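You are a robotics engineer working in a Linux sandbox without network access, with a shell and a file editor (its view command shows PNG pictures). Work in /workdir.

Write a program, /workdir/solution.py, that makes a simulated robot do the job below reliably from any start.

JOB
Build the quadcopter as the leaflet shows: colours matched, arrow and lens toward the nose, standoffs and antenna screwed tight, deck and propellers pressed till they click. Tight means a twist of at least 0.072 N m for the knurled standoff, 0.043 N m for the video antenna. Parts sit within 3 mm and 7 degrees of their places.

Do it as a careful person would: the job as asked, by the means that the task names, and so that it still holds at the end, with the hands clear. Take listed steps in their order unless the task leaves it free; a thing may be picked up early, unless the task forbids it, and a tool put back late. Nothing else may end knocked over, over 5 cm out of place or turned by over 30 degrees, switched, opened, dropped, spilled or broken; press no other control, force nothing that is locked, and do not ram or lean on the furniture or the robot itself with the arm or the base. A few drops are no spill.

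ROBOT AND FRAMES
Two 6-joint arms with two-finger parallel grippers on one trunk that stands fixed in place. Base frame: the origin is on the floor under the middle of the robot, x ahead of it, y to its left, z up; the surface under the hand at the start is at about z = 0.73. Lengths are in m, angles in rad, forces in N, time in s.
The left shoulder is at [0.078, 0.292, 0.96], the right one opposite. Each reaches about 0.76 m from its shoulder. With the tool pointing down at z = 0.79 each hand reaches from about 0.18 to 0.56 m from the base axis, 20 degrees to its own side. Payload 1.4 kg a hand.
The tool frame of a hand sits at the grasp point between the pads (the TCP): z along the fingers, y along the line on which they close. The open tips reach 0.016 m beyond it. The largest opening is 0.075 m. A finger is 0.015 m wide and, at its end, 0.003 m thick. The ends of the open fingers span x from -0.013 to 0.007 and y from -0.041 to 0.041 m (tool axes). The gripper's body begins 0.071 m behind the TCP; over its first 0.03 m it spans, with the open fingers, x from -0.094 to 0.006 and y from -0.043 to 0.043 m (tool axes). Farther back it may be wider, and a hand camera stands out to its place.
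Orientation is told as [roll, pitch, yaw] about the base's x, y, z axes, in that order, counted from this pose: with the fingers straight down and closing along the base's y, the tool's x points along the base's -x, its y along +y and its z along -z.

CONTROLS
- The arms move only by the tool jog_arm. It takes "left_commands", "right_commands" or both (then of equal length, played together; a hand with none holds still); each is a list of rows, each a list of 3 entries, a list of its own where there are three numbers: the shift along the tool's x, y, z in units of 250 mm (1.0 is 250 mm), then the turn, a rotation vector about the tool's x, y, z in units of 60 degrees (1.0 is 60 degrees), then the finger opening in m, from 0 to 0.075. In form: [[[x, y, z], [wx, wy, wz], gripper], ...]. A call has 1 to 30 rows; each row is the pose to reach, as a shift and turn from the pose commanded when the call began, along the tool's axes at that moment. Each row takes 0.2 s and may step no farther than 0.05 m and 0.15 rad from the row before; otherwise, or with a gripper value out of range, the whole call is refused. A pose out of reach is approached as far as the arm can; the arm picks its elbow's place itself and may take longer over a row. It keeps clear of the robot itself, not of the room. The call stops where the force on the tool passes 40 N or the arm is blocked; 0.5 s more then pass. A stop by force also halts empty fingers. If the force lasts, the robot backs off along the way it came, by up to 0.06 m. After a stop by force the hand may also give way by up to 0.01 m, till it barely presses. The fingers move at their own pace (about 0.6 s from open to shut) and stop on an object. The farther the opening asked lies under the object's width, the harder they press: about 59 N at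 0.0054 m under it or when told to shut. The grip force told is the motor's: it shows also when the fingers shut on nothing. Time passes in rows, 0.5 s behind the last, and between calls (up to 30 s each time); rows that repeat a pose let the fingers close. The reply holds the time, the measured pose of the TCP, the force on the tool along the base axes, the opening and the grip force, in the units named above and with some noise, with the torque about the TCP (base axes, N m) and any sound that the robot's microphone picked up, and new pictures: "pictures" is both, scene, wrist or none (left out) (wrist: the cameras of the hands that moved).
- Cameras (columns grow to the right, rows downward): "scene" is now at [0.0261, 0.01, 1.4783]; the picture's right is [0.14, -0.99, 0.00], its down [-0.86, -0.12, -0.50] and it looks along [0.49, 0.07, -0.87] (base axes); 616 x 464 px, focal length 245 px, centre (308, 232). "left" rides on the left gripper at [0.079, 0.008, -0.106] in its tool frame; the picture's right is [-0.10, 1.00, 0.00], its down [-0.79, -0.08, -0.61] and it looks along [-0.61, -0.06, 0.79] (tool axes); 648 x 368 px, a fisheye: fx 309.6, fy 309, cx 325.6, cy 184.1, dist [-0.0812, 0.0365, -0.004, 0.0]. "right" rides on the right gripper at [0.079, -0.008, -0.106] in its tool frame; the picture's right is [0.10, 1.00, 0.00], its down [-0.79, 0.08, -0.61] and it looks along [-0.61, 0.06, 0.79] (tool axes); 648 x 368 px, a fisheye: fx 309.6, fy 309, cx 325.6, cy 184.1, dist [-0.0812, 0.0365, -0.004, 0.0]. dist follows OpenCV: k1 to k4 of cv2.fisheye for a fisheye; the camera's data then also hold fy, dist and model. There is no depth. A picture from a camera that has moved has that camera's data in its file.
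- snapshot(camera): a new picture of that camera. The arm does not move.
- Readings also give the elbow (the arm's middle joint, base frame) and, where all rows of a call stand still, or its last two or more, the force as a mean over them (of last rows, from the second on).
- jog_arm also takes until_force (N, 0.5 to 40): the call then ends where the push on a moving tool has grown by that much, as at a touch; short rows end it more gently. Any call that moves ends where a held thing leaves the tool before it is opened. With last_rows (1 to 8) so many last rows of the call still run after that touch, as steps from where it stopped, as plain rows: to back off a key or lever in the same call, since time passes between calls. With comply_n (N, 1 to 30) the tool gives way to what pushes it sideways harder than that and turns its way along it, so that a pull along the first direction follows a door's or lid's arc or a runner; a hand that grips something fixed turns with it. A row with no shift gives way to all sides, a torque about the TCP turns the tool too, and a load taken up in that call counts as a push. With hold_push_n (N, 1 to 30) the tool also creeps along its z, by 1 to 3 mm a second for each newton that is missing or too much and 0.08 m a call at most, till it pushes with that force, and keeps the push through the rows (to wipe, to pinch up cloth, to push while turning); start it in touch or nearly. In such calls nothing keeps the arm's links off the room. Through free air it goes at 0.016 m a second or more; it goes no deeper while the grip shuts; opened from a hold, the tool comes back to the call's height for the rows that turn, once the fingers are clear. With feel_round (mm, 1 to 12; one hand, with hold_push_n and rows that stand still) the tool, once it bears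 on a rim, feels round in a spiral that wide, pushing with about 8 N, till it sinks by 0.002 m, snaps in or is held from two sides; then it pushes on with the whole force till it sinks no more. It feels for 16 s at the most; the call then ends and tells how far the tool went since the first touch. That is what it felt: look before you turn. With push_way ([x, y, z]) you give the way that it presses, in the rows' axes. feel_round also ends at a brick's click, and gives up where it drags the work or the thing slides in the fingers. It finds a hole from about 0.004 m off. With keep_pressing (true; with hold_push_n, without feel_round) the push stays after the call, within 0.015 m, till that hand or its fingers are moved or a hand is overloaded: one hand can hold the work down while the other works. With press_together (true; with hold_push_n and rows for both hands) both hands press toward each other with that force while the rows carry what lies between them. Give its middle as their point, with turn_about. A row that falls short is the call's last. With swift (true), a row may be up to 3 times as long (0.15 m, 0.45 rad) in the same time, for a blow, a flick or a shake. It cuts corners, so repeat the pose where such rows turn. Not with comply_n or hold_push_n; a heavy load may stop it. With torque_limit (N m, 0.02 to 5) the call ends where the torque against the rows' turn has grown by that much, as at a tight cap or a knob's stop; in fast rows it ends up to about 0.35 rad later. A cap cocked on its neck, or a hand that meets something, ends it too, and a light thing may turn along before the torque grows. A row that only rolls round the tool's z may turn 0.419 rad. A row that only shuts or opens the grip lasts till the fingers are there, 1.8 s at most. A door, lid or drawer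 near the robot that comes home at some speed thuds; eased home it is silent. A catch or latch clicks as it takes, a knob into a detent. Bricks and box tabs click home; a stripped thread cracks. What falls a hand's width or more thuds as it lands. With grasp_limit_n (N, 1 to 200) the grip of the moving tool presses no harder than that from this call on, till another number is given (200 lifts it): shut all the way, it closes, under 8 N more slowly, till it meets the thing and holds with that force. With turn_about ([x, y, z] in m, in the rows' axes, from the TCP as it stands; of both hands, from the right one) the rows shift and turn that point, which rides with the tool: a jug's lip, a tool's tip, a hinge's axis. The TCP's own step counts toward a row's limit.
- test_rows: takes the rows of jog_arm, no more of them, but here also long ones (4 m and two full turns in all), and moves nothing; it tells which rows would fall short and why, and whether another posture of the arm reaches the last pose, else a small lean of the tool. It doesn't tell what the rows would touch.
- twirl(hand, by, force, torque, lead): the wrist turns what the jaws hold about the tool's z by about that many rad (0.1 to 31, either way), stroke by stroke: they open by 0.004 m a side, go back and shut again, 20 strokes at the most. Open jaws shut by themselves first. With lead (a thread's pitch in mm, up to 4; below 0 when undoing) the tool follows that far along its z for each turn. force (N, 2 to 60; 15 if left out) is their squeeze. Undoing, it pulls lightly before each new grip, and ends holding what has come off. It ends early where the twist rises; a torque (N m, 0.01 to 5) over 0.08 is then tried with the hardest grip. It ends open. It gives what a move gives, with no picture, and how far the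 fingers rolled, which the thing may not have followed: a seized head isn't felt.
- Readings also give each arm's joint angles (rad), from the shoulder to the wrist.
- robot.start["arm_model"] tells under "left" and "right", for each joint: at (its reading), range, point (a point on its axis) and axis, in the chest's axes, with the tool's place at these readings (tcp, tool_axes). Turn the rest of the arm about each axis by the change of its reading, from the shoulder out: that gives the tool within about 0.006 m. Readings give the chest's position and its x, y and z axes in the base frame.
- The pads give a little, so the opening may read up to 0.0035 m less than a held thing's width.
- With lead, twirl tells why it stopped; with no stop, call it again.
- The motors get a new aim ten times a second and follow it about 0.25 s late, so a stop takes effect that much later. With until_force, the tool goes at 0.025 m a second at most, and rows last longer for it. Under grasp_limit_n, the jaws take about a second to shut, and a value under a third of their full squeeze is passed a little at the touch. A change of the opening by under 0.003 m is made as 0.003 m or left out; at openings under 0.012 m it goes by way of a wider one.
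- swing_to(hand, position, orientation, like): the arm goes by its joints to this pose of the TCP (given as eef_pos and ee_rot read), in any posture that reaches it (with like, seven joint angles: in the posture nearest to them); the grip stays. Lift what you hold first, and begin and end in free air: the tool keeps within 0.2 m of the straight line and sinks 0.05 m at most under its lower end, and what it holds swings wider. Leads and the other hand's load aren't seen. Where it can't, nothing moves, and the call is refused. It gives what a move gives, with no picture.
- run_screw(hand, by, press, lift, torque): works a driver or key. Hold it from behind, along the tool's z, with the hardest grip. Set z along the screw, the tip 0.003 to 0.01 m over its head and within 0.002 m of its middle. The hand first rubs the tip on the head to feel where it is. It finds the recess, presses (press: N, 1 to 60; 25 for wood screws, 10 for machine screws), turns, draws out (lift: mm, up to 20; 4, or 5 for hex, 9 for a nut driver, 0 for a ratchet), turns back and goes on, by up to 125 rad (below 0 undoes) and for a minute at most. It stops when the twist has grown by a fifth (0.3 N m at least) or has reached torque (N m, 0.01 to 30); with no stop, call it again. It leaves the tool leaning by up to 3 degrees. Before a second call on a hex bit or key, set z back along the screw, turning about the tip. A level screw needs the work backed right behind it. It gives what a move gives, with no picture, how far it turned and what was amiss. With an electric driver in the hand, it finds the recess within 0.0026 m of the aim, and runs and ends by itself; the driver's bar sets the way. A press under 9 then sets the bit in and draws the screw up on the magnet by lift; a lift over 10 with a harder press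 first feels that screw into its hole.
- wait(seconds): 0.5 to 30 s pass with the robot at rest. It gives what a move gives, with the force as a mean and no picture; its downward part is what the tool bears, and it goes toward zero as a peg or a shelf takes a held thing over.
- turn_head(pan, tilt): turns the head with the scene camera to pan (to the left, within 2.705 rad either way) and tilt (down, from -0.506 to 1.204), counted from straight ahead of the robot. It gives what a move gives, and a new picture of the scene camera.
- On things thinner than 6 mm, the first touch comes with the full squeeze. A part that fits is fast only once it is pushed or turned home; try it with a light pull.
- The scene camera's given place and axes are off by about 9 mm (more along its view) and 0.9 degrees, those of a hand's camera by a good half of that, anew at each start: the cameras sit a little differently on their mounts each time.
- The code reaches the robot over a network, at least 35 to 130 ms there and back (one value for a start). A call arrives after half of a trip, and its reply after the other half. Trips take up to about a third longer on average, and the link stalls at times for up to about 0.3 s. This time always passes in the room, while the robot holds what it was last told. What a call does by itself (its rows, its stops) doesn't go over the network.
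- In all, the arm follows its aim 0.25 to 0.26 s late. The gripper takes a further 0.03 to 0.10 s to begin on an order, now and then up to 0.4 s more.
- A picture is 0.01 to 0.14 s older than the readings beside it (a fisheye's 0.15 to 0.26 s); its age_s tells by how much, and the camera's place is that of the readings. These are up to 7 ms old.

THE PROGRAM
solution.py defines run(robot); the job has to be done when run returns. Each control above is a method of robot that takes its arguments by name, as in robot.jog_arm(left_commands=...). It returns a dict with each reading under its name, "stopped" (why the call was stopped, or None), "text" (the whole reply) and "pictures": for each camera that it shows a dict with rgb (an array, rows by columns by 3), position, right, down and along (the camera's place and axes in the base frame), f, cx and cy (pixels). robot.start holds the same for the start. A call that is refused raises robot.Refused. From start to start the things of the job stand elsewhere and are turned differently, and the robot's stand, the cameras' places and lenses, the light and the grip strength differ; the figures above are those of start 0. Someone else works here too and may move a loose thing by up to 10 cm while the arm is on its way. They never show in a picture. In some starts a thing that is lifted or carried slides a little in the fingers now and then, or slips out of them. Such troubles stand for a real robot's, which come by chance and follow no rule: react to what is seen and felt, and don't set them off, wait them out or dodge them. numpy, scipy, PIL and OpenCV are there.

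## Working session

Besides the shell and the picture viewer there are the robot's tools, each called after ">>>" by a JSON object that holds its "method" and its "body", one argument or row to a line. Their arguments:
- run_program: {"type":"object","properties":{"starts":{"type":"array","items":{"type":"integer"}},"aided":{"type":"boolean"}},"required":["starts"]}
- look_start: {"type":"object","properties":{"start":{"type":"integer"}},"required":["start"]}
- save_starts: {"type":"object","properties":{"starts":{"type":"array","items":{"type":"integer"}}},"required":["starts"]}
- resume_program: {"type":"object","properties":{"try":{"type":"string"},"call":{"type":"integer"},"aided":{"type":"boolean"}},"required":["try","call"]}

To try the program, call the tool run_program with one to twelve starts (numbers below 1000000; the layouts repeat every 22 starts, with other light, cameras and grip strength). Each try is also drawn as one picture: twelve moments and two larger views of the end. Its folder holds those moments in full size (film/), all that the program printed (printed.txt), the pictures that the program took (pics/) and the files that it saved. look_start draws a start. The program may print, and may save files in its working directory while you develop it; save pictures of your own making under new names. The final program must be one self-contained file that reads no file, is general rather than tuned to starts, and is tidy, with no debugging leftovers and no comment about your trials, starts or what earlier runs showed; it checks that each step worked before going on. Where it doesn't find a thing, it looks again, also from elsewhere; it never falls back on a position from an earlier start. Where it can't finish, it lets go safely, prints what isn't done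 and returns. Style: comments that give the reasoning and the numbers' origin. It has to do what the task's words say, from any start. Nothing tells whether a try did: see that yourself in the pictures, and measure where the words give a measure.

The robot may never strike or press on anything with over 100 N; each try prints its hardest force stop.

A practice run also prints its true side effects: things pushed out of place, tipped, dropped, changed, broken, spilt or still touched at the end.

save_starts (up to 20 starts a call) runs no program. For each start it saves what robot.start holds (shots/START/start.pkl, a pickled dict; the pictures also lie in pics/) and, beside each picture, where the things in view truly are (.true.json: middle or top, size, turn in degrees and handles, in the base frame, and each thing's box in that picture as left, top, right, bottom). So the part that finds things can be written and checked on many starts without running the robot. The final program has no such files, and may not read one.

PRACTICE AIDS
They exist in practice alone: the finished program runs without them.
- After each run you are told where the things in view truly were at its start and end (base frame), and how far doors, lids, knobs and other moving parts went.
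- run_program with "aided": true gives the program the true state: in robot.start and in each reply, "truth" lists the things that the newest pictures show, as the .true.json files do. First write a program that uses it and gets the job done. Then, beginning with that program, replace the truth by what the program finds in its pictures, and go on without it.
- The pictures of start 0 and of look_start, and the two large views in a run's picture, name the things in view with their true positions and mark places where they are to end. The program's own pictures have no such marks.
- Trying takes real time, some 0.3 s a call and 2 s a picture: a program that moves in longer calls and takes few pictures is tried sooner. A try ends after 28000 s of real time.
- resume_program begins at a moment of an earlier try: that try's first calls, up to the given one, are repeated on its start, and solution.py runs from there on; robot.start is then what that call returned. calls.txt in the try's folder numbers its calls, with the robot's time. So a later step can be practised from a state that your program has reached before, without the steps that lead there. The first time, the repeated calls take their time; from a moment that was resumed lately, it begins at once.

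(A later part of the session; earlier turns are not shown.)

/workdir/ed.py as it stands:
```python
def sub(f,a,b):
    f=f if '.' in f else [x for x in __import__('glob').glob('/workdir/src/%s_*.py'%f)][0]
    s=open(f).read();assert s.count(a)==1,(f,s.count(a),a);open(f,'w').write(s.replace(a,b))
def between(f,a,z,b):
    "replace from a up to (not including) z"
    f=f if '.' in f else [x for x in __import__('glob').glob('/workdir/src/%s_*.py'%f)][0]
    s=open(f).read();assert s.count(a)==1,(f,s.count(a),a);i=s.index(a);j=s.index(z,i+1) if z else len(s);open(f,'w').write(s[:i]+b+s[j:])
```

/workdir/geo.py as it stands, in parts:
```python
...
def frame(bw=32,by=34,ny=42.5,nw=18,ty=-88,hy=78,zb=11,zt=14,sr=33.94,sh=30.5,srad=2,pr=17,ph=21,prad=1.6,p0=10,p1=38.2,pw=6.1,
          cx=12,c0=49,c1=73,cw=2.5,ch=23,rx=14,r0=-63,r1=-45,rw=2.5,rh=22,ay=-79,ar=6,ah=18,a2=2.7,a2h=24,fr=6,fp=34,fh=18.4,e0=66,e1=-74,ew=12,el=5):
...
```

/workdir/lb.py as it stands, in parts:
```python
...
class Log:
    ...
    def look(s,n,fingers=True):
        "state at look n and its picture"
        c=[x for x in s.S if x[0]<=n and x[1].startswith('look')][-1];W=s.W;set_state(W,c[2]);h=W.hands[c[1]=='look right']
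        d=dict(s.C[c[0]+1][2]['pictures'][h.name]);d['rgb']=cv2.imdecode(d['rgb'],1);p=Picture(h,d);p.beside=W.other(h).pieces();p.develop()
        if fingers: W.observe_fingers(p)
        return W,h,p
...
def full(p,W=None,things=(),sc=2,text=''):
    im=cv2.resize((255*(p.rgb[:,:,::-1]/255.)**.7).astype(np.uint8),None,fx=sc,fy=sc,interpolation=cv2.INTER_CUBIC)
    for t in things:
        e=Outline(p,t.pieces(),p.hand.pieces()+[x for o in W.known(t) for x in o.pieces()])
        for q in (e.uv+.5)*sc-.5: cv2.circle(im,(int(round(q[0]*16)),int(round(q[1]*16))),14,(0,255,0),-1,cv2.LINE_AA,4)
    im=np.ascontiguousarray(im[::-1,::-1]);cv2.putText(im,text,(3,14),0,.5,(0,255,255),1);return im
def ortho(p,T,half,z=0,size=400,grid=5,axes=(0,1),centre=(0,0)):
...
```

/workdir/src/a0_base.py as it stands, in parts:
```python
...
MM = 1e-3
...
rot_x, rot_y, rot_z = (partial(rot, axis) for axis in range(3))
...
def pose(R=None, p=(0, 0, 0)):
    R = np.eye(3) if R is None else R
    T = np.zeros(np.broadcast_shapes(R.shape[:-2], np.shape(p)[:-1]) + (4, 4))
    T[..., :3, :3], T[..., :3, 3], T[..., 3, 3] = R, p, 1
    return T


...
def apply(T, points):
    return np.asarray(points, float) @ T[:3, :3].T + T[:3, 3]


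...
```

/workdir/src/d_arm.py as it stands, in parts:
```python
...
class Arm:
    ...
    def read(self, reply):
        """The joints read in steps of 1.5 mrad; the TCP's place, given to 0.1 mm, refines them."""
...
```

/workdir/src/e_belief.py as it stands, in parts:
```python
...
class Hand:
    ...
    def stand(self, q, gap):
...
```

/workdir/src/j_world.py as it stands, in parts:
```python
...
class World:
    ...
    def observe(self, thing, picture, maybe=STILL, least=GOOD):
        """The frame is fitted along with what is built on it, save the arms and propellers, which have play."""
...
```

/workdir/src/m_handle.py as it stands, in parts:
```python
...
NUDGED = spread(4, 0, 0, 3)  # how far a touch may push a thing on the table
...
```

```bash
cd /workdir && cat src/e_belief.py src/j_world.py
```

```text
# ---------------------------------------------------------------------------
# One Kalman filter holds the errors of everything that is not known exactly:
# the joints' zeros, the cameras' mounts, and the pose of each thing relative to
# what carries it. So every picture improves the hands' calibration as well.
# ---------------------------------------------------------------------------

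TABLE = 0.73


def spread(xy, z, tilt, yaw):
    """A pose's covariance from standard deviations in mm and degrees."""
    return np.diag(np.array([xy * MM, xy * MM, z * MM, tilt * DEG, tilt * DEG, yaw * DEG]) ** 2)


def lever(by):
    """Takes a small motion to the same motion told at a point that lies so far off."""
    A = np.eye(6)
    A[:3, 3:] = np.cross(np.eye(3), by).T
    return A


def twice(R):
    return np.kron(np.eye(2), R)


class Belief:
    def __init__(self):
        self.P = np.zeros((0, 0))
        self.bodies = []

    def enter(self, body, covariance):
        n, m = len(self.P), len(covariance)
        self.P = np.pad(self.P, (0, m))
        self.P[n:, n:] = covariance
        self.bodies.append(body)
        return slice(n, n + m)

    def update(self, H, information, pull):
        """Takes in a measurement of H x, given as its information matrix and vector."""
        PH = self.P @ H.T
        gain = PH @ np.linalg.inv(np.eye(len(H)) + information @ H @ PH)
        P = self.P - gain @ information @ PH.T
        self.P = (P + P.T) / 2
        step = gain @ pull
        for body in self.bodies:
            body.correct(step[body.index])

    def save(self):
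        return self.P.copy(), [dict(vars(body)) for body in self.bodies]

    def restore(self, saved):
        self.P = saved[0].copy()
        for body, state in zip(self.bodies, saved[1]):
            vars(body).update(state)

    def transform(self, index, rows):
        """The errors at index become rows times all the errors."""
        self.P[index] = rows @ self.P
        self.P[:, index] = self.P @ rows.T


class Body:
    """Something rigid that stands in the room (parent None) or is carried by another body."""

    def __init__(self, belief, parent, local, covariance):
        self.belief, self.parent, self.local = belief, parent, local
        self.index = belief.enter(self, covariance)

    @property
    def pose(self):
        return self.local if self.parent is None else self.parent.pose @ self.local

    def correct(self, step):
        self.local = moved(self.local, step)

    def axes(self):
        return np.eye(6) if self.parent is None else twice(self.parent.pose[:3, :3])

    def motion(self, point):
        """How the errors move this body, at that point and in base axes."""
        H = np.zeros((6, len(self.belief.P))) if self.parent is None else self.parent.motion(point)
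        H[:, self.index] += lever(point - self.pose[:3, 3]) @ self.axes()
        return H

    def attach(self, parent):
        T = self.pose
        H = self.motion(T[:3, 3]) - (0 if parent is None else parent.motion(T[:3, 3]))
        self.parent, self.local = parent, T if parent is None else inv(parent.pose) @ T
        self.belief.transform(self.index, self.axes().T @ H)

    def loosen(self, covariance):
        """It may have moved by that much, in base axes."""
        self.belief.P[self.index, self.index] += self.axes().T @ covariance @ self.axes()

    def put(self, parent, T, covariance):
        """Forgets what was known of the pose."""
        self.parent, self.local = parent, T if parent is None else inv(parent.pose) @ T
        self.belief.P[self.index] = 0
        self.belief.P[:, self.index] = 0
        self.loosen(covariance)


class Thing(Body):
    def __init__(self, belief, kind):
        super().__init__(belief, None, np.eye(4), np.zeros((6, 6)))
        self.kind, self.shape = kind, SHAPES[kind]
        self.found = self.built = False
        self.quality = self.stud = 0.0

    @property
    def middle(self):
        return apply(self.pose, self.shape.middle)

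    def pieces(self):
        return [(self.shape, self.pose)]


# The hand cameras' nominal mounts, as the task gives them.
def mount_of(side):
    R = rot_z(-side * 5.6 * DEG) @ rot_y(-37.75 * DEG) @ rot_z(np.pi / 2)
    return pose(R, (0.0795, -side * 0.0078, -0.106))


class Hand:
    """Where a hand truly is. Its arm's readings leave out the joints' zeros, how they bend under
    the arm's weight, the shoulder's true place, and a little sway that changes with the posture.
    The sizes of these come from comparing pictures of known things with the readings."""

    BENDING = np.array([0.0009, 0.003, 0.017, 0.010])  # rad for each N m, joints 2 to 5
    DOUBT = np.diag(np.r_[np.array([0.4, 0.4, 0.4, 2, 1.5, 2]) * DEG, 0.0003, 0.001, 0.008, 0.008] ** 2)
    SWAY = spread(0.6, 0.6, 0.2, 0.2)

    def __init__(self, belief, arm):
        self.belief, self.arm, self.name = belief, arm, arm.name
        self.shoulder = Body(belief, None, pose(rot_y(-0.016), arm.base), spread(5, 4, 0.15, 0))
        self.errors = np.r_[np.zeros(6), self.BENDING, np.zeros(6)]
        self.index = belief.enter(self, block_diag(self.DOUBT, self.SWAY))
        self.q, self.gap = arm.q, arm.gap
        self.correct(0)
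        self.camera = Body(belief, self, mount_of(arm.side), spread(4, 4, 0.4, 0.4))
        self.white = self.held = None

    def correct(self, step):
        self.errors = self.errors + step
        self.pose = self.pose_at(self.q)

    def slack(self, q):
        """How the errors change the joint angles."""
        return np.c_[np.eye(6), np.diag(self.arm.loads(q))[:, 1:5]]

    def offsets(self, q):
        return self.errors[:6] + self.arm.loads(q) * np.r_[0, self.errors[6:10], 0]

    def pose_at(self, q):
        T = self.arm.forward(q + self.offsets(q))
        return moved(self.shoulder.local @ shifted(T, -self.arm.base), self.errors[10:])

    def joints_for(self, T):
        """The readings at which the tool is truly at T."""
        q = self.arm.inverse(shifted(inv(self.shoulder.local) @ moved(T, -self.errors[10:]), self.arm.base))
        return q - self.offsets(q - self.offsets(q))

    def motion(self, point):
        H, slack = self.shoulder.motion(point), self.slack(self.q)
        H[:, self.index] = np.c_[self.arm.jacobian(self.q + slack @ self.errors[:10], point) @ slack,
                                 lever(point - self.pose[:3, 3])]
        return H

    def stand(self, q, gap):
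        travel = norm(q - self.q)
        self.q, self.gap = q, gap
        keep = np.exp(-travel / 3 - (travel / 0.6) ** 2)
        sway = slice(self.index.stop - 6, self.index.stop)
        self.belief.P[sway] *= keep
        self.belief.P[:, sway] *= keep
        self.belief.P[sway, sway] += (1 - keep ** 2) * self.SWAY
        self.correct(np.r_[np.zeros(10), (keep - 1) * self.errors[10:]])

    def pieces(self):
        fingers = [(shape, self.pose @ pose(None, (0, side * self.gap / 2, 0))) for shape, side in zip(FINGERS, (1, -1))]
        return fingers + [(PALM, self.pose)]


# ---------------------------------------------------------------------------
# What is known of the hands and the things.
# ---------------------------------------------------------------------------

STILL = np.zeros((6, 6))


def evidence(S, information, pull):
    """The log likelihood of a measurement of errors with the covariance S."""
    A = np.eye(6) + S @ information
    return (pull @ np.linalg.solve(A, S @ pull) - np.linalg.slogdet(A)[1]) / 2


def spins(kind):
    """The turns about its z that leave a thing the same."""
    return rot_z(np.linspace(0, 2 * np.pi, SYMMETRY.get(kind, 1), endpoint=False))


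class World:
    def __init__(self, arms):
        self.belief = Belief()
        self.hands = [Hand(self.belief, arm) for arm in arms]
        self.things = [Thing(self.belief, kind) for kind, count in KINDS.items() for _ in range(count)]
        self.frame, self.leaflet = self.all("frame")[0], Thing(self.belief, "leaflet")
        self.table = self.site = None

    def all(self, kind):
        return [thing for thing in self.things if thing.kind == kind]

    def known(self, *but):
        return [thing for thing in self.things + [self.leaflet] if thing.found and thing not in but]

    def other(self, hand):
        return self.hands[hand is self.hands[0]]

    def ground(self, *but):
        half = SHAPES["table"].high[:2] + (0.1, 0.15)
        ground = Ground([piece for thing in self.known(*but) for piece in thing.pieces()], self.table[:2] - half, self.table[:2] + half)
        ground.wall_in(self.table)
        return ground

    def fit(self, body, picture, pieces, others, slack, maybe=STILL, least=GOOD):
        """Fits the pieces, which move with the body, and takes the result in if it is good.
        maybe: how far the body would have gone if something has moved it."""
        T = body.pose
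        H = body.motion(T[:3, 3]) - picture.hand.camera.motion(T[:3, 3])
        S = H @ self.belief.P @ H.T
        fit = Fit(picture, pieces, others, T, S + slack + maybe)
        if fit.quality > least:
            # Shapes and lenses aren't exact, however many edge points there are.
            sight = fit.edges.points.mean(axis=0) - picture.eye
            floor = spread(0.1, 0.1, 0.25, 0.25)
            floor[:3, :3] += np.outer(sight, sight) * 0.004 ** 2
            less = np.linalg.inv(np.eye(6) + fit.information @ floor)
            measured = less @ fit.information, less @ fit.pull
            fit.shifted = evidence(S + maybe, *measured) > evidence(S, *measured) + 1
            if fit.shifted:
                body.loosen(maybe)
            self.belief.update(H, *measured)
        return fit

    def observe_fingers(self, picture):
        picture.recall()
        hand = picture.hand
        others = [piece for thing in self.known() if norm(thing.middle - hand.pose[:3, 3]) < 0.12 for piece in thing.pieces()]
        return self.fit(hand, picture, hand.pieces()[:2], hand.pieces()[2:] + others, spread(0.5, 0.5, 0.1, 0.1))

    def observe(self, thing, picture, maybe=STILL, least=GOOD):
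        """The frame is fitted along with what is built on it, save the arms and propellers, which have play."""
        picture.recall()
        along = [other for other in self.known(thing) if other.built and thing is self.frame and not other.kind.startswith(("red", "blue"))]
        near = [other for other in self.known(thing, *along)
                if norm(other.middle - thing.middle) < other.shape.radius + thing.shape.radius + 0.06]
        others = [piece for body in near + [picture.hand] for piece in body.pieces()] + picture.beside
        pieces = [piece for body in [thing] + along for piece in body.pieces()]
        return self.fit(thing, picture, pieces, others, spread(0.5, 0.5, 0.3, 0.3), maybe, least)

    def follow(self, thing, picture, maybe):
        """Whether the thing is about where it is believed to be, or has moved a few times as far as maybe.
        Close to the expected place a poorer fit will do."""
        before = self.belief.save()
        quality = self.observe(thing, picture, maybe, FAIR).quality
        if quality < GOOD + 0.05:
            near = self.belief.save()
            self.belief.restore(before)
            if self.observe(thing, picture, 12 * maybe).quality > max(quality + 0.04, GOOD):
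                return True
            self.belief.restore(near)
        return quality > FAIR

    def views(self, thing, pictures):
        """The pictures that show most of the thing from near enough, the best first."""
        points = apply(thing.pose, thing.shape.points[thing.shape.rank < 40 / len(thing.shape.rank)])
        worth = []
        for picture in pictures:
            picture.recall()
            uv = picture.project(points[None])
            share = (picture.lens.shows(uv) * sample(picture.free(), uv, cv2.INTER_NEAREST)).mean()
            distance = norm(picture.eye - thing.middle)
            worth.append(share / distance ** 2 if share > 0.45 and distance < 0.55 + thing.shape.radius else 0)
        return [pictures[i] for i in np.argsort(worth)[::-1] if worth[i]]

    def appraise(self, thing, T, covariance, pictures):
        """Tries the thing at T, and tells how well the best of these pictures bear that out."""
        thing.put(thing.parent, T, covariance)
        views = self.views(thing, pictures)[:3] if len(pictures) > 1 else pictures
        qualities = sorted(self.observe(thing, picture).quality for picture in views)[-2:]
        return np.mean(qualities) if qualities else 0.0

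    def choose(self, thing, poses, covariance, pictures, sure=1.0, least=GOOD):
        """Puts the thing at the one of these poses that the pictures show best, if any is good."""
        before, best, quality = self.belief.save(), None, least
        for T in poses:
            self.belief.restore(before)
            appraised = self.appraise(thing, T, covariance, pictures)
            if appraised > quality:
                best, quality = self.belief.save(), appraised
            if quality > sure:
                break
        self.belief.restore(best or before)
        return quality if best else 0.0

    def search(self, thing, chart, turns=None, count=8):
        """Looks all over the chart for the thing, lying in one of the given ways."""
        pictures, known = [view[0] for view in chart.views], [other for other in self.known(thing) if other.kind not in FIXED or thing.kind in FIXED]
        usual = rests(thing.kind)[thing.kind == "standoff"]
        places = sorted((place for R in turns or [usual] for place in chart.places(thing.kind, R, known, count)), key=lambda place: -place[0])
        poses = [T for score, T in places[:count] if score > places[0][0] - 0.2]
        thing.attach(None)
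        several, before = len(pictures) > 1, self.belief.save()
        covariance = spread(3, 3, 3, max(4, 0.2 / thing.shape.radius)) if several else spread(20, 0.5, 0.7, 6)
        if thing.kind in FIXED:
            covariance = spread(5, 0.7, 0.1, 3)
        quality = self.choose(thing, poses, covariance, pictures, 0.7, 0.3)
        for variants in (self.turns_of, self.leans_of)[:1 + several]:
            if quality and (variants == self.turns_of or quality < 0.66 and thing.kind not in FIXED):
                poses = [thing.pose] + variants(thing)
                self.belief.restore(before)
                quality = self.choose(thing, poses, covariance, pictures, 1.0, 0.3)
        if quality < GOOD + 0.02:
            self.belief.restore(before)
            return False
        thing.quality, thing.found, thing.stud = quality, True, 0.0
        if thing.kind == "standoff":
            self.tell_ends(thing, self.views(thing, pictures)[:5])
        return True

    def turns_of(self, thing):
        n, centre = TURNS.get(thing.kind, 1), pose(None, thing.middle)
        angles = np.arange(1, n) * 2 * np.pi / n / SYMMETRY.get(thing.kind, 1)
        return [centre @ pose(rot_z(a)) @ inv(centre) @ thing.pose for a in angles]

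    def leans_of(self, thing):
        """Poses with one side, or all of it, up on something about 10 mm high."""
        T, lean = thing.pose, 0.008 / thing.shape.radius
        turns = [rot_of(lean * np.array([np.cos(a), np.sin(a), 0])) @ T[:3, :3] for a in np.arange(6) * np.pi / 3]
        return [raised(T, 0.009)] + [shifted(resting(thing.shape, R), (*thing.middle[:2], TABLE)) for R in turns]

    def tell_ends(self, standoff, pictures):
        """Turns a standoff end for end if its stud is at the other one. The steel has nearly the table's colour, but
        from the side it is a ridge, and on the end face it is brighter than the brass, where the bore is darker."""
        middle, axis = apply(standoff.pose, (0, 0, 0.015)), standoff.pose[:3, 2]
        for picture in pictures:
            picture.recall()
            sight = middle - picture.eye
            for way in (1, -1):
                along, across = way * np.array([15, 17, 18, 19, 20]) * MM, np.array([-1, 0, 1, -4.3, -3.5, 3.5, 4.3]) * MM
                points = middle + along[:, None, None] * axis + across[:, None] * unit(np.cross(axis, sight))
                colour = sample(picture.colour, picture.project(points))
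                ridge, facing = colour[:, :3].mean(axis=1) - colour[:, 3:].mean(axis=1), -way * axis @ unit(sight)
                signs = (np.clip(facing / 0.4, 0, 1) * ridge[0, 0]
                         + max(1 - abs(facing) / 0.5, 0) * (np.abs(ridge[1:, 0]) - 2 * ridge[1:, 2]).mean())
                standoff.stud += way * np.clip(signs, -0.3, 0.3) * 0.3 / norm(sight)
        if standoff.stud < 0:
            standoff.stud *= -1
            standoff.local = standoff.local @ pose(rot_y(np.pi), (0, 0, 0.03))

    def overlapping(self, thing):
        """The other things that are over or under this one."""
        x, y, _ = apply(thing.pose, thing.shape.points[thing.shape.rank < 150 / len(thing.shape.rank)]).T
        return [other for other in self.known(thing) if norm(other.middle - thing.middle) < other.shape.radius + thing.shape.radius
                and (heights(other.shape, other.pose, x, y)[0] > 0).any()]

    def bottom(self, thing):
        """The height of the thing's underside beneath its middle."""
        return TABLE - self.unrest(thing)[0]

    def unrest(self, thing):
        """How far the thing would have to rise and tip to rest on the bare table."""
        T = thing.pose
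        downs = np.vstack([spins(thing.kind) @ -R[2] for R in rests(thing.kind)])
        down = downs[np.argmin(downs @ T[2, :3])]
        height = ((thing.shape.corners - thing.shape.middle) @ down).max()
        return np.r_[TABLE + height - thing.middle[2], vector_of(swing(T[:3, :3] @ down, -UP))[:2]]

    def propped(self, thing):
        """Whether a loose thing seems to lie on something that isn't known."""
        return thing.kind not in FIXED and not thing.built and self.bottom(thing) > TABLE + 0.003 and not self.overlapping(thing)

    def lay(self, thing):
        """A thing that seems to rest on the bare table in one of its stable ways does so exactly."""
        miss = self.unrest(thing)
        H, noise = thing.motion(thing.middle)[2:5], np.diag(np.array([0.3 * MM, 0.3 * DEG, 0.3 * DEG]) ** 2)
        if miss @ np.linalg.solve(H @ self.belief.P @ H.T + 9 * noise, miss) < 20 and not self.overlapping(thing):
            self.belief.update(H, np.linalg.inv(noise), np.linalg.solve(noise, miss))

    def calibrate(self, pictures):
        """Sets the hands' errors by things that are easy to tell and lie flat, found in single pictures."""
        for hand in self.hands:
            cells = []
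            for picture in pictures:
                if picture.hand is hand:
                    picture.recall()
                    cells.append(picture.small[picture.bare(0.33, 0.62, 0.42)])
            cells = np.vstack(cells)
            hand.white = np.median(cells / cells.mean(axis=1, keepdims=True), axis=0).astype(np.float32)
        for picture in pictures:
            picture.recall()
            self.observe_fingers(picture.develop())
            chart, seen = None, 0
            for thing in sorted(self.things, key=lambda thing: not thing.found):
                if thing.found:
                    seen += bool(self.views(thing, [picture])) and self.observe(thing, picture).quality > GOOD
                elif thing.kind in LANDMARKS and seen < 3:
                    chart = chart or Chart([picture], picture.eye[:2] - (0.15, 0.33), picture.eye[:2] + (0.4, 0.33))
                    seen += self.search(thing, chart, count=1)

    def take_stock(self, pictures):
        self.calibrate(pictures)
        chart = Chart(pictures)
        self.table = chart.table()
        chart.bound(self.table)
        for thing in self.things:
            thing.found, thing.quality = False, 0.0
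        self.leaflet.put(None, find_leaflet(pictures), STILL)
        self.leaflet.found = True
        for thing in self.things:
            self.search(thing, chart)
        for thing in self.known(self.leaflet):
            self.lay(thing)

    def review(self, pictures, chart):
        """Checks the loose things that the pictures show, and looks for all that are missing."""
        chart.bound(self.table)
        doubted = []
        for thing in self.known():
            views = self.views(thing, pictures)[:3] if thing.kind not in FIXED and not thing.built else []
            if len(views) > 1 and not sum(self.follow(thing, picture, NUDGED) for picture in views):
                thing.found = False
                doubted.append(thing)
        for thing in self.things:
            if not thing.found and thing.kind not in FIXED:
                if self.search(thing, chart) or thing.quality and self.search(thing, chart, rests(thing.kind)):
                    self.lay(thing)
                # What isn't seen anywhere else may just be hidden.
                thing.found |= thing in doubted
```

```bash
cd /workdir && awk '$1>=419' runs/012_start44/log.txt | grep -v "fit fingers" | cut -c1-900 | head -70
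```

```text
419 870     fit frame q0.77 n605  [0.5 0.2 -0.1][-0.0 0.1 -0.1]
419 870     fit nose camera q0.88 n70  [0.3 -0.0 -0.2][0.2 -0.7 0.1]
419 870    sits [0.6 -1.0 -0.9][-0.8 -0.4 -0.3]
419 870     fit nose camera q0.88 n69  [-0.2 -0.0 -0.2][0.1 -0.1 0.4]
419 870 STEP antenna
419 870  plan antenna [551 -358 774] right lean 15 cost 8.7 to None [309 -2 730] pad [0.0 0.0 62.1]
421 882   look right gap 22.3 F [-3.4 0.4 -0.2]
423 884     fit antenna q0.83 n84  [-0.1 -0.2 0.0][0.1 -0.0 1.0]
427 891  picked, gap 14.7 of 15.0
429 899   look right gap 14.5 F [-1.3 -1.8 -0.2]
431 901     fit antenna q0.54 n99  [-0.0 -0.8 -0.2][0.9 0.4 0.3]
431 901     fit antenna q0.53 n100  [-0.0 -0.8 -0.3][0.9 0.4 0.2]
435 908   look right gap 20.7 F [0.3 0.8 -0.6]
437 909     fit antenna q0.67 n85  [-0.6 -1.0 -0.7][0.5 -0.3 1.6]
437 909  plan antenna [311 -0 766] left lean 0 cost 3.0 to 0 [349 150 749] pad [-0.7 1.3 64.0]
440 926   look left gap 21.9 F [-1.5 1.8 0.3]
442 928     fit antenna q0.80 n74  [0.0 -0.1 -0.3][-0.1 -0.3 -0.1]
446 935  picked, gap 14.5 of 15.0
447 942   look left gap 14.5 F [0.1 0.6 0.3]
449 943     fit antenna q0.53 n88  [0.8 -0.4 -0.5][0.4 -0.9 1.2]
449 943     fit antenna q0.53 n87  [0.6 -0.5 -0.6][0.5 -1.1 0.9]
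449 943     fit frame q0.62 n637  [-0.3 2.8 0.3][-0.3 0.1 -0.1]
449 943    off seat [-1.2 -1.4 29.2][-1.1 -0.9 -1.3]
451 948    hop 0 aim [0.0 0.0] landed [-0.0 -0.5 -2.4]
451 948   look left gap 14.5 F [-0.6 0.1 1.7]
452 948     fit antenna q0.64 n92  [-0.6 -0.1 -0.3][0.0 -0.7 0.4]
452 948     fit frame q0.61 n623  [0.1 -0.5 -0.2][-0.1 0.0 0.1]
452 948    off seat [0.7 -0.3 3.5][-0.5 -0.7 -0.6]
453 951   lean 5 [0.9 -0.1 3.1][-0.5 -0.8 -0.5] [-0.3 0.7 5.4]
453 951   look left gap 14.5 F [-0.3 0.7 5.4]
454 951     fit antenna q0.64 n92  [-0.3 -0.1 -0.2][0.1 -0.4 -0.0]
454 951     fit frame q0.61 n621  [-0.1 0.1 0.0][-0.1 -0.0 0.0]
454 951    off seat [1.1 -0.3 3.2][-0.7 -1.1 -0.5]
456 985   twirl 6 fingers rolled: 6.004 / strokes: 5['fingers rolled', 'strokes'] hand [16.5 9.5 -1.1][-0.5 4.0 -102.6] [0.45 0.57 1.73 0.91 1.56 0.12] [0.56 0.49 1.87 0.89 1.58 -1.56]
456 985   look left gap 24.4 F [0.1 0.5 0.3]
457 985     fit frame q0.61 n992 SHIFT [4.2 1.5 -0.6][0.5 0.1 6.2]
457 985     fit antenna q0.57 n92  [0.4 -0.7 0.2][1.1 -1.2 -0.2]
457 985   now [-0.3 -0.3 3.5][-1.2 0.6 -0.3]
458 1055   twirl 12 fingers rolled: 6.283 / strokes: 3['fingers rolled', 'strokes'] hand [-3.4 -1.8 -5.4][-1.5 -1.8 2.7] [0.56 0.49 1.87 0.89 1.58 -1.56] [0.57 0.47 1.93 0.81 1.57 -1.51]
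458 1055   look left gap 74.7 F [0.9 -0.5 0.1]
459 1055     fit frame q0.63 n889 SHIFT [2.4 0.6 0.0][-0.1 0.2 0.4]
459 1055     fit antenna q0.79 n93  [0.3 -0.1 -0.6][-0.4 -0.2 0.5]
459 1055   now [-0.2 -0.1 4.0][-1.6 0.5 -0.8]
460 1058   look left gap 74.7 F [-0.2 -1.0 -1.6]
462 1060     fit frame q0.63 n804  [0.8 -0.1 0.1][0.1 0.1 -0.1]
462 1060     fit antenna q0.80 n66  [0.4 0.2 -1.7][-0.1 -0.1 -0.5]
462 1060    sits [0.4 1.2 5.5][-1.8 0.4 -0.3]
462 1060 TROUBLE the antenna doesn't sit right
462 1060 STEP antenna
462 1060 CRASH Traceback (most recent call last):
  File "solution.py", line 2359, in step
    f(*a);return True
    ~^^^^
  File "solution.py", line 2240, in install
    thing = min((thing for thing in world.all(kind) if not thing.built), key=lambda thing: (not thing.found, norm(thing.middle - world.frame.middle)))
ValueError: min() iterable argument is empty
```

```bash
cd /workdir && awk '$1>=306 && $1<=335' runs/012_start46/log.txt | grep -v "fit fingers" | cut -c1-900 | head -50
```

```text
306 619     fit frame q0.67 n327  [0.9 -0.7 -0.1][0.0 0.1 -0.0]
306 619     fit nose camera q0.84 n70  [0.5 -0.8 0.1][-0.6 0.5 -0.0]
306 619    sits [0.3 0.7 -0.7][-0.3 0.5 0.1]
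306 619     fit nose camera q0.83 n70  [-0.2 -0.3 -0.1][-0.1 0.2 -0.1]
306 619 STEP antenna
306 619  plan antenna [473 -466 774] right lean 1 cost 3.1 to 0 [328 -152 748] pad [1.4 0.4 64.0]
307 626   look right gap 22.0 F [-2.1 0.1 -0.3]
308 626     fit antenna q0.82 n65  [-2.0 1.3 -1.4][-0.4 -0.4 0.8]
312 634  picked, gap 14.4 of 15.0
313 639   look right gap 14.4 F [-2.1 -0.8 -0.3]
315 640     fit antenna q0.53 n88  [0.6 -0.5 0.0][0.5 -0.1 0.9]
315 640     fit antenna q0.53 n89  [0.2 -0.5 0.7][0.7 -0.2 1.3]
315 640     fit frame q0.72 n597  [0.7 0.6 0.2][-0.1 0.2 -0.1]
315 640    off seat [-0.6 0.4 26.2][-0.2 -0.6 -0.8]
317 645    hop 0 aim [0.0 0.0] landed [0.3 0.4 1.8]
319 648    hop 1 aim [-0.2 -0.2] landed [0.4 0.5 1.9]
320 649   look right gap 14.4 F [0.7 0.4 -1.7]
321 649     fit antenna q0.54 n82  [-0.1 -0.1 0.1][0.1 -0.0 0.8]
321 649     fit antenna q0.56 n80  [-0.2 -0.0 -0.1][-0.0 -0.2 1.0]
321 649     fit frame q0.71 n620 SHIFT [-1.0 -1.4 -0.2][0.0 0.1 0.2]
321 649    off seat [-0.4 -0.6 11.2][-0.1 0.1 -0.8]
322 652    hop 2 aim [-0.2 -0.5] landed [2.0 0.6 1.4]
324 655    hop 3 aim [-0.2 -0.5] landed [1.0 -0.2 -2.5]
324 655   look right gap 14.4 F [1.4 0.7 3.7]
325 655     fit antenna q0.56 n82  [-0.1 0.0 -0.0][-0.1 -0.1 0.5]
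325 655     fit frame q0.71 n638  [-0.2 0.2 -0.2][-0.1 0.1 -0.2]
325 655    off seat [0.6 -0.3 3.5][0.1 -0.4 -0.6]
326 658   lean 5 [0.9 -0.7 2.7][0.0 -0.4 -0.6] [-0.1 0.1 5.4]
326 658   look right gap 14.4 F [-0.1 0.1 5.4]
327 658     fit antenna q0.54 n84  [-0.1 0.0 -0.0][-0.0 -0.1 0.8]
327 658     fit antenna q0.54 n85  [-0.1 0.0 -0.0][-0.0 -0.1 0.7]
327 658     fit frame q0.70 n636 SHIFT [0.1 -0.7 0.2][-0.1 0.1 -0.2]
327 658    off seat [0.6 0.0 2.9][0.0 -0.6 -1.6]
329 734   STOP the twist at the wrist rose to the torque asked for
329 734   twirl 6 stops so far: 2 / fingers rolled: 3.735 / strokes: 4 / stopped: the twist at the wrist rose to the torque asked for['stops so far', 'fingers rolled', 'strokes'] hand [1.4 2.6 -3.0][-0.6 -0.7 26.4] [0.46 0.44 1.91 0.74 1.52 0.21] [0.53 0.44 1.91 0.72 1.53 -0.18]
329 734   look right gap 75.2 F [1.4 0.7 -0.2]
330 734     fit frame q0.68 n488  [1.6 -0.2 0.8][0.2 0.2 0.3]
330 734     fit antenna q0.68 n93  [1.4 0.9 -1.1][-0.2 -1.0 0.3]
330 734   now [-0.2 0.0 5.0][1.0 -1.2 -1.6]
331 753   STOP the twist at the wrist rose to the torque asked for
331 753   twirl 12 stops so far: 2 / fingers rolled: 0.628 / strokes: 2 / stopped: the twist at the wrist rose to the torque asked for['stops so far', 'fingers rolled', 'strokes'] hand [-3.0 -0.7 -1.5][-0.9 -0.4 23.2] [0.53 0.44 1.91 0.72 1.53 -0.18] [0.58 0.41 1.96 0.70 1.54 -0.53]
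331 753   look right gap 25.2 F [1.0 0.7 -0.2]
332 753     fit frame q0.68 n368  [1.6 0.9 0.3][-0.0 0.1 -0.4]
332 753     fit antenna q0.65 n93  [0.0 -0.7 0.7][-0.2 -0.2 0.6]
332 753   now [0.3 -0.1 4.1][1.2 -1.1 -2.3]
333 756   look right gap 25.2 F [-1.3 0.1 -1.5]
335 757     fit frame q0.70 n331  [0.7 -0.4 0.1][0.0 0.1 -0.1]
335 757     fit antenna q0.60 n65  [0.9 -0.4 -2.3][0.1 0.5 -0.3]
335 757    sits [-0.5 -1.4 6.2][0.8 -1.0 -2.0]
335 757 TROUBLE the antenna doesn't sit right
```

```bash
cd /workdir && cat > t5.py <<'E'
exec(open('lb.py').read())
L=Log('012_44')
for n in (456,458): print(L.C[n][1],L.C[n][2]['text'].replace('\n',' | '))
ims=[]
for n in (453,456,458,461):
    W,h,p=L.look(n);ims.append(full(p,sc=1,text=str(n)))
L=Log('012_46')
for n in (329,331): print(L.C[n][1],[l for l in L.C[n][2]['text'].split('\n') if not l.startswith(('left','chest','head'))])
for n in (326,329,331,334):
    W,h,p=L.look(n);ims.append(full(p,sc=1,text=str(n)))
cv2.imwrite('v/a.png',np.hstack([np.vstack(ims[:4]),np.vstack(ims[4:])]))
E
./py t5.py; grep -n twirl -A1 runs/012_start44/calls.txt | cut -c1-300; ls runs/012_start44 runs/012_start44/film
```

```text
{'hand': 'left', 'by': 6, 'force': 15, 'torque': 0.06, 'lead': 0.7} clock: 984.7 | left_eef_pos: [0.3665, 0.162, 0.8232] | left_ee_rot: [-0.106, 0.009, -2.121] | left_ft_force: [-0.2, -0.4, -0.5] | left_mean force: [0.13, 0.5, 0.3] | left_wrist_torque: [0.02, 0.03, 0.0] | left_finger_gap: 0.0244 | left_finger_force: 1.0 | left_joint angles: [0.559, 0.487, 0.0, 1.871, 0.888, 1.58, -1.562] | left_elbow: [0.182, 0.224, 1.1929] | right_eef_pos: [0.3366, -0.3277, 0.9835] | right_ee_rot: [0.005, -0.105, -0.096] | right_ft_force: [0.5, -1.2, 0.3] | right_mean force: [0.63, -0.01, 0.0] | right_wrist_torque: [0.01, -0.01, 0.01] |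 right_finger_gap: 0.0207 | right_finger_force: 0.0 | right_joint angles: [-0.103, 0.093, 0.0, 1.7, 1.243, 1.564, -0.005] | right_elbow: [0.1039, -0.3049, 1.2229] | chest position: [-0.0003, 0.0, 0.9601] | chest axes: [[1.0, 0.0, 0.0], [0.0, 1.0, 0.0], [0.0, 0.0, 1.0]] | head pan, tilt: [0.19, 1.047] | fingers rolled: 6.004 | strokes: 5
{'hand': 'left', 'by': 12, 'force': 15, 'torque': 0.06, 'lead': 0.7} clock: 1054.9 | left_eef_pos: [0.3631, 0.1601, 0.8174] | left_ee_rot: [-0.066, 0.005, -2.073] | left_ft_force: [1.3, -1.0, -0.6] | left_mean force: [0.94, -0.47, 0.07] | left_wrist_torque: [0.02, 0.0, 0.01] | left_finger_gap: 0.0747 | left_finger_force: 0.0 | left_joint angles: [0.565, 0.468, 0.0, 1.927, 0.815, 1.573, -1.508] | left_elbow: [0.1769, 0.2261, 1.1961] | right_eef_pos: [0.3365, -0.3279, 0.9842] | right_ee_rot: [0.005, -0.107, -0.098] | right_ft_force: [0.1, -0.4, -0.2] | right_mean force: [0.4, 0.06, -0.1] | right_wrist_torque: [0.02, 0.02, -0.01] | right_finger_gap: 0.0207 | right_finger_force: 0.1 | right_joint angles: [-0.103, 0.091, 0.0, 1.7, 1.244, 1.566, -0.005] | right_elbow: [0.104, -0.3042, 1.223] | chest position: [-0.0003, 0.0, 0.9601] | chest axes: [[1.0, 0.0, 0.0], [0.0, 1.0, 0.0], [0.0, 0.0, 1.0]] | head pan, tilt: [0.19, 1.047] | fingers rolled: 6.283 | strokes: 3
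456:456 984.7 s twirl
457-457 985.1 s snapshot
458:458 1054.9 s twirl
459-459 1055.9 s snapshot
runs/012_start44:
calls.pkl
calls.txt
film
film.png
log.txt
pics
printed.txt
solution.py
states.pkl

runs/012_start44/film:
00_0s.png
01_24s.png
02_89s.png
03_120s.png
04_161s.png
05_241s.png
06_304s.png
07_434s.png
08_546s.png
09_674s.png
10_946s.png
11_1060s.pngTraceback (most recent call last):
  File "/workdir/t5.py", line 6, in <module>
    W,h,p=L.look(n);ims.append(full(p,sc=1,text=str(n)))
          ~~~~~~^^^
  File "<string>", line 17, in look
KeyError: 'left'
```

View /workdir/v/a.png

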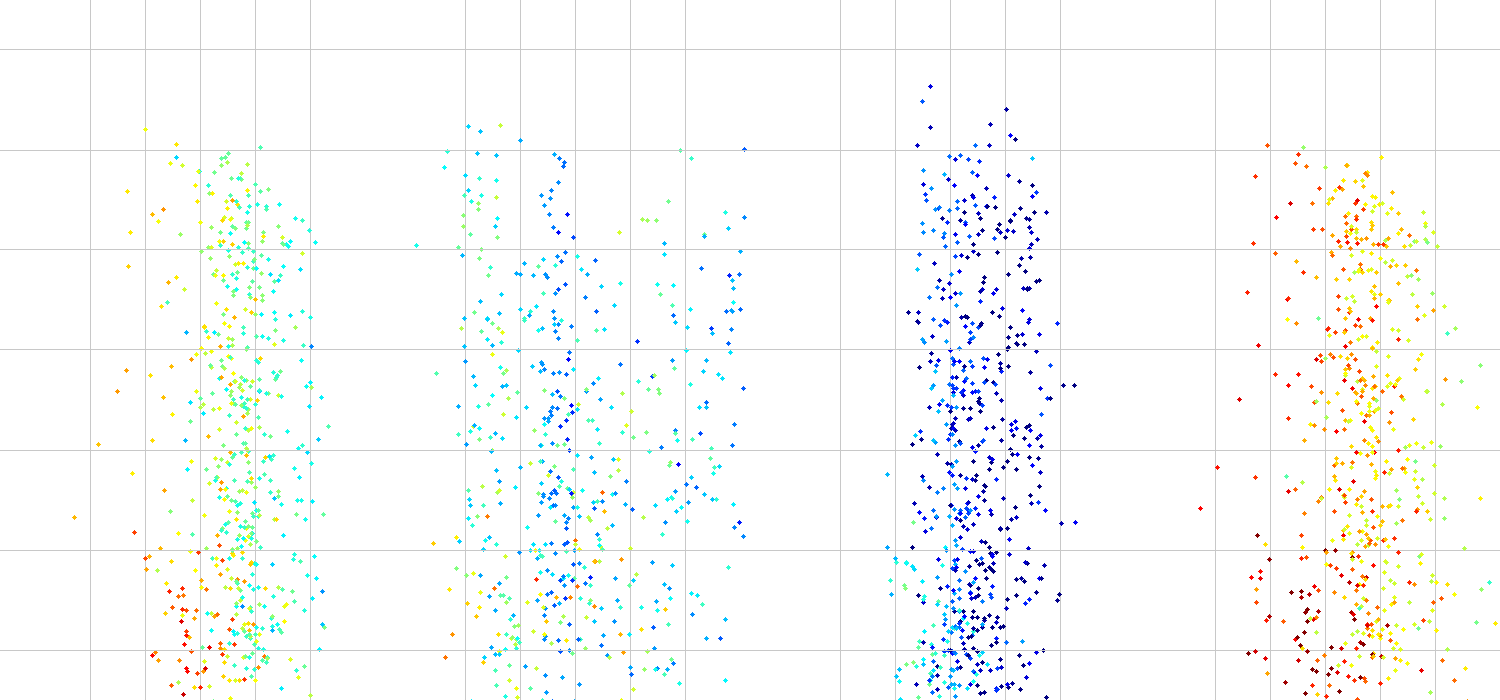

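```bash
cd /workdir && ./py - <<'E'
from ed import *
sub('lb.py',"d=dict(s.C[c[0]+1][2]['pictures'][h.name]);","k=min(i for i in s.C if i>c[0] and s.C[i][0]=='snapshot')\n        for i in range(c[0]+1,k):\n            for x in W.hands: x.arm.read(s.C[i][2]);x.stand(x.arm.q,x.arm.gap)\n        d=dict(s.C[k][2]['pictures'][h.name]);")
E
./py t5.py | tail -2 | cut -c1-700
```

```text
{'hand': 'right', 'by': 6, 'force': 15, 'torque': 0.06, 'lead': 1.5} ['clock: 733.8', 'right_eef_pos: [0.3401, -0.1392, 0.8256]', 'right_ee_rot: [0.024, -0.077, 0.709]', 'right_ft_force: [0.2, 1.1, -0.6]', 'right_mean force: [1.38, 0.65, -0.22]', 'right_wrist_torque: [0.0, 0.03, -0.01]', 'right_finger_gap: 0.0752', 'right_finger_force: 0.0', 'right_joint angles: [0.527, 0.442, 0.0, 1.909, 0.719, 1.532, -0.182]', 'right_elbow: [0.1749, -0.2329, 1.1989]', 'stops so far: 2', 'fingers rolled: 3.735', 'strokes: 4', 'stopped: the twist at the wrist rose to the torque asked for']
{'hand': 'right', 'by': 12, 'force': 15, 'torque': 0.06, 'lead': 1.5} ['clock: 753.2', 'right_eef_pos: [0.3364, -0.1396, 0.8241]', 'right_ee_rot: [-0.012, -0.075, 1.115]', 'right_ft_force: [0.6, 0.7, 0.4]', 'right_mean force: [1.0, 0.74, -0.21]', 'right_wrist_torque: [0.0, 0.01, 0.0]', 'right_finger_gap: 0.0252', 'right_finger_force: 0.0', 'right_joint angles: [0.581, 0.414, 0.0, 1.96, 0.696, 1.543, -0.532]', 'right_elbow: [0.1651, -0.2309, 1.202]', 'stops so far: 2', 'fingers rolled: 0.628', 'strokes: 2', 'stopped: the twist at the wrist rose to the torque asked for']
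```

View /workdir/v/a.png

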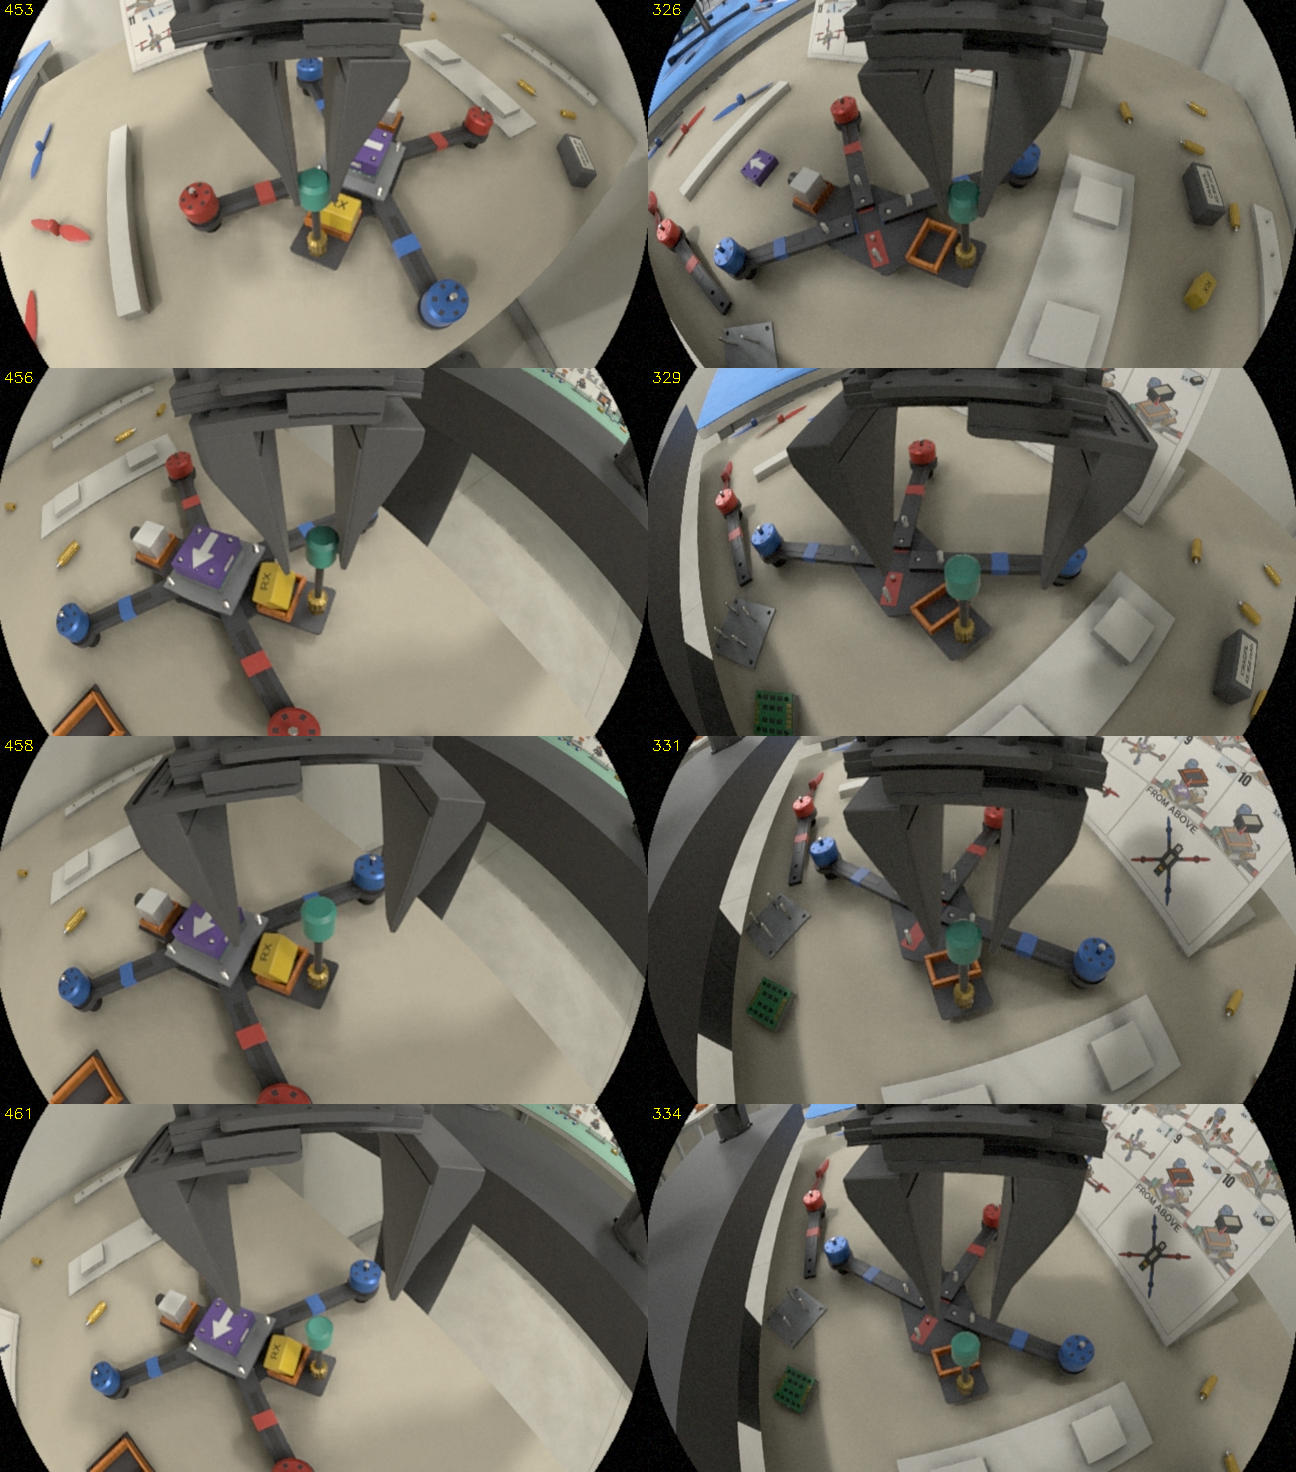

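```bash
cd /workdir && cat > t5.py <<'E'
exec(open('lb.py').read())
rows=[]
for run,ns in (('012_44',(448,451,453,456,458)),('012_46',(314,320,326,329,331))):
    L=Log(run);ims=[]
    for n in ns:
        W,h,p=L.look(n);W.observe(W.frame,p,NUDGED);c=apply(W.frame.pose,np.array([0,-79,0])*MM);d=(p.eye-c)*(1,1,0)
        T=pose(rot_z(np.arctan2(d[1],d[0])),c)
        ims.append(np.vstack([ortho(p,T,20,0,300,5,(1,2),(0,z)) for z in (85,25)]))
    rows.append(np.hstack(ims))
cv2.imwrite('v/a.png',np.vstack(rows))
E
./py t5.py | tail -2 | cut -c1-700
```

```text
(no output)
```

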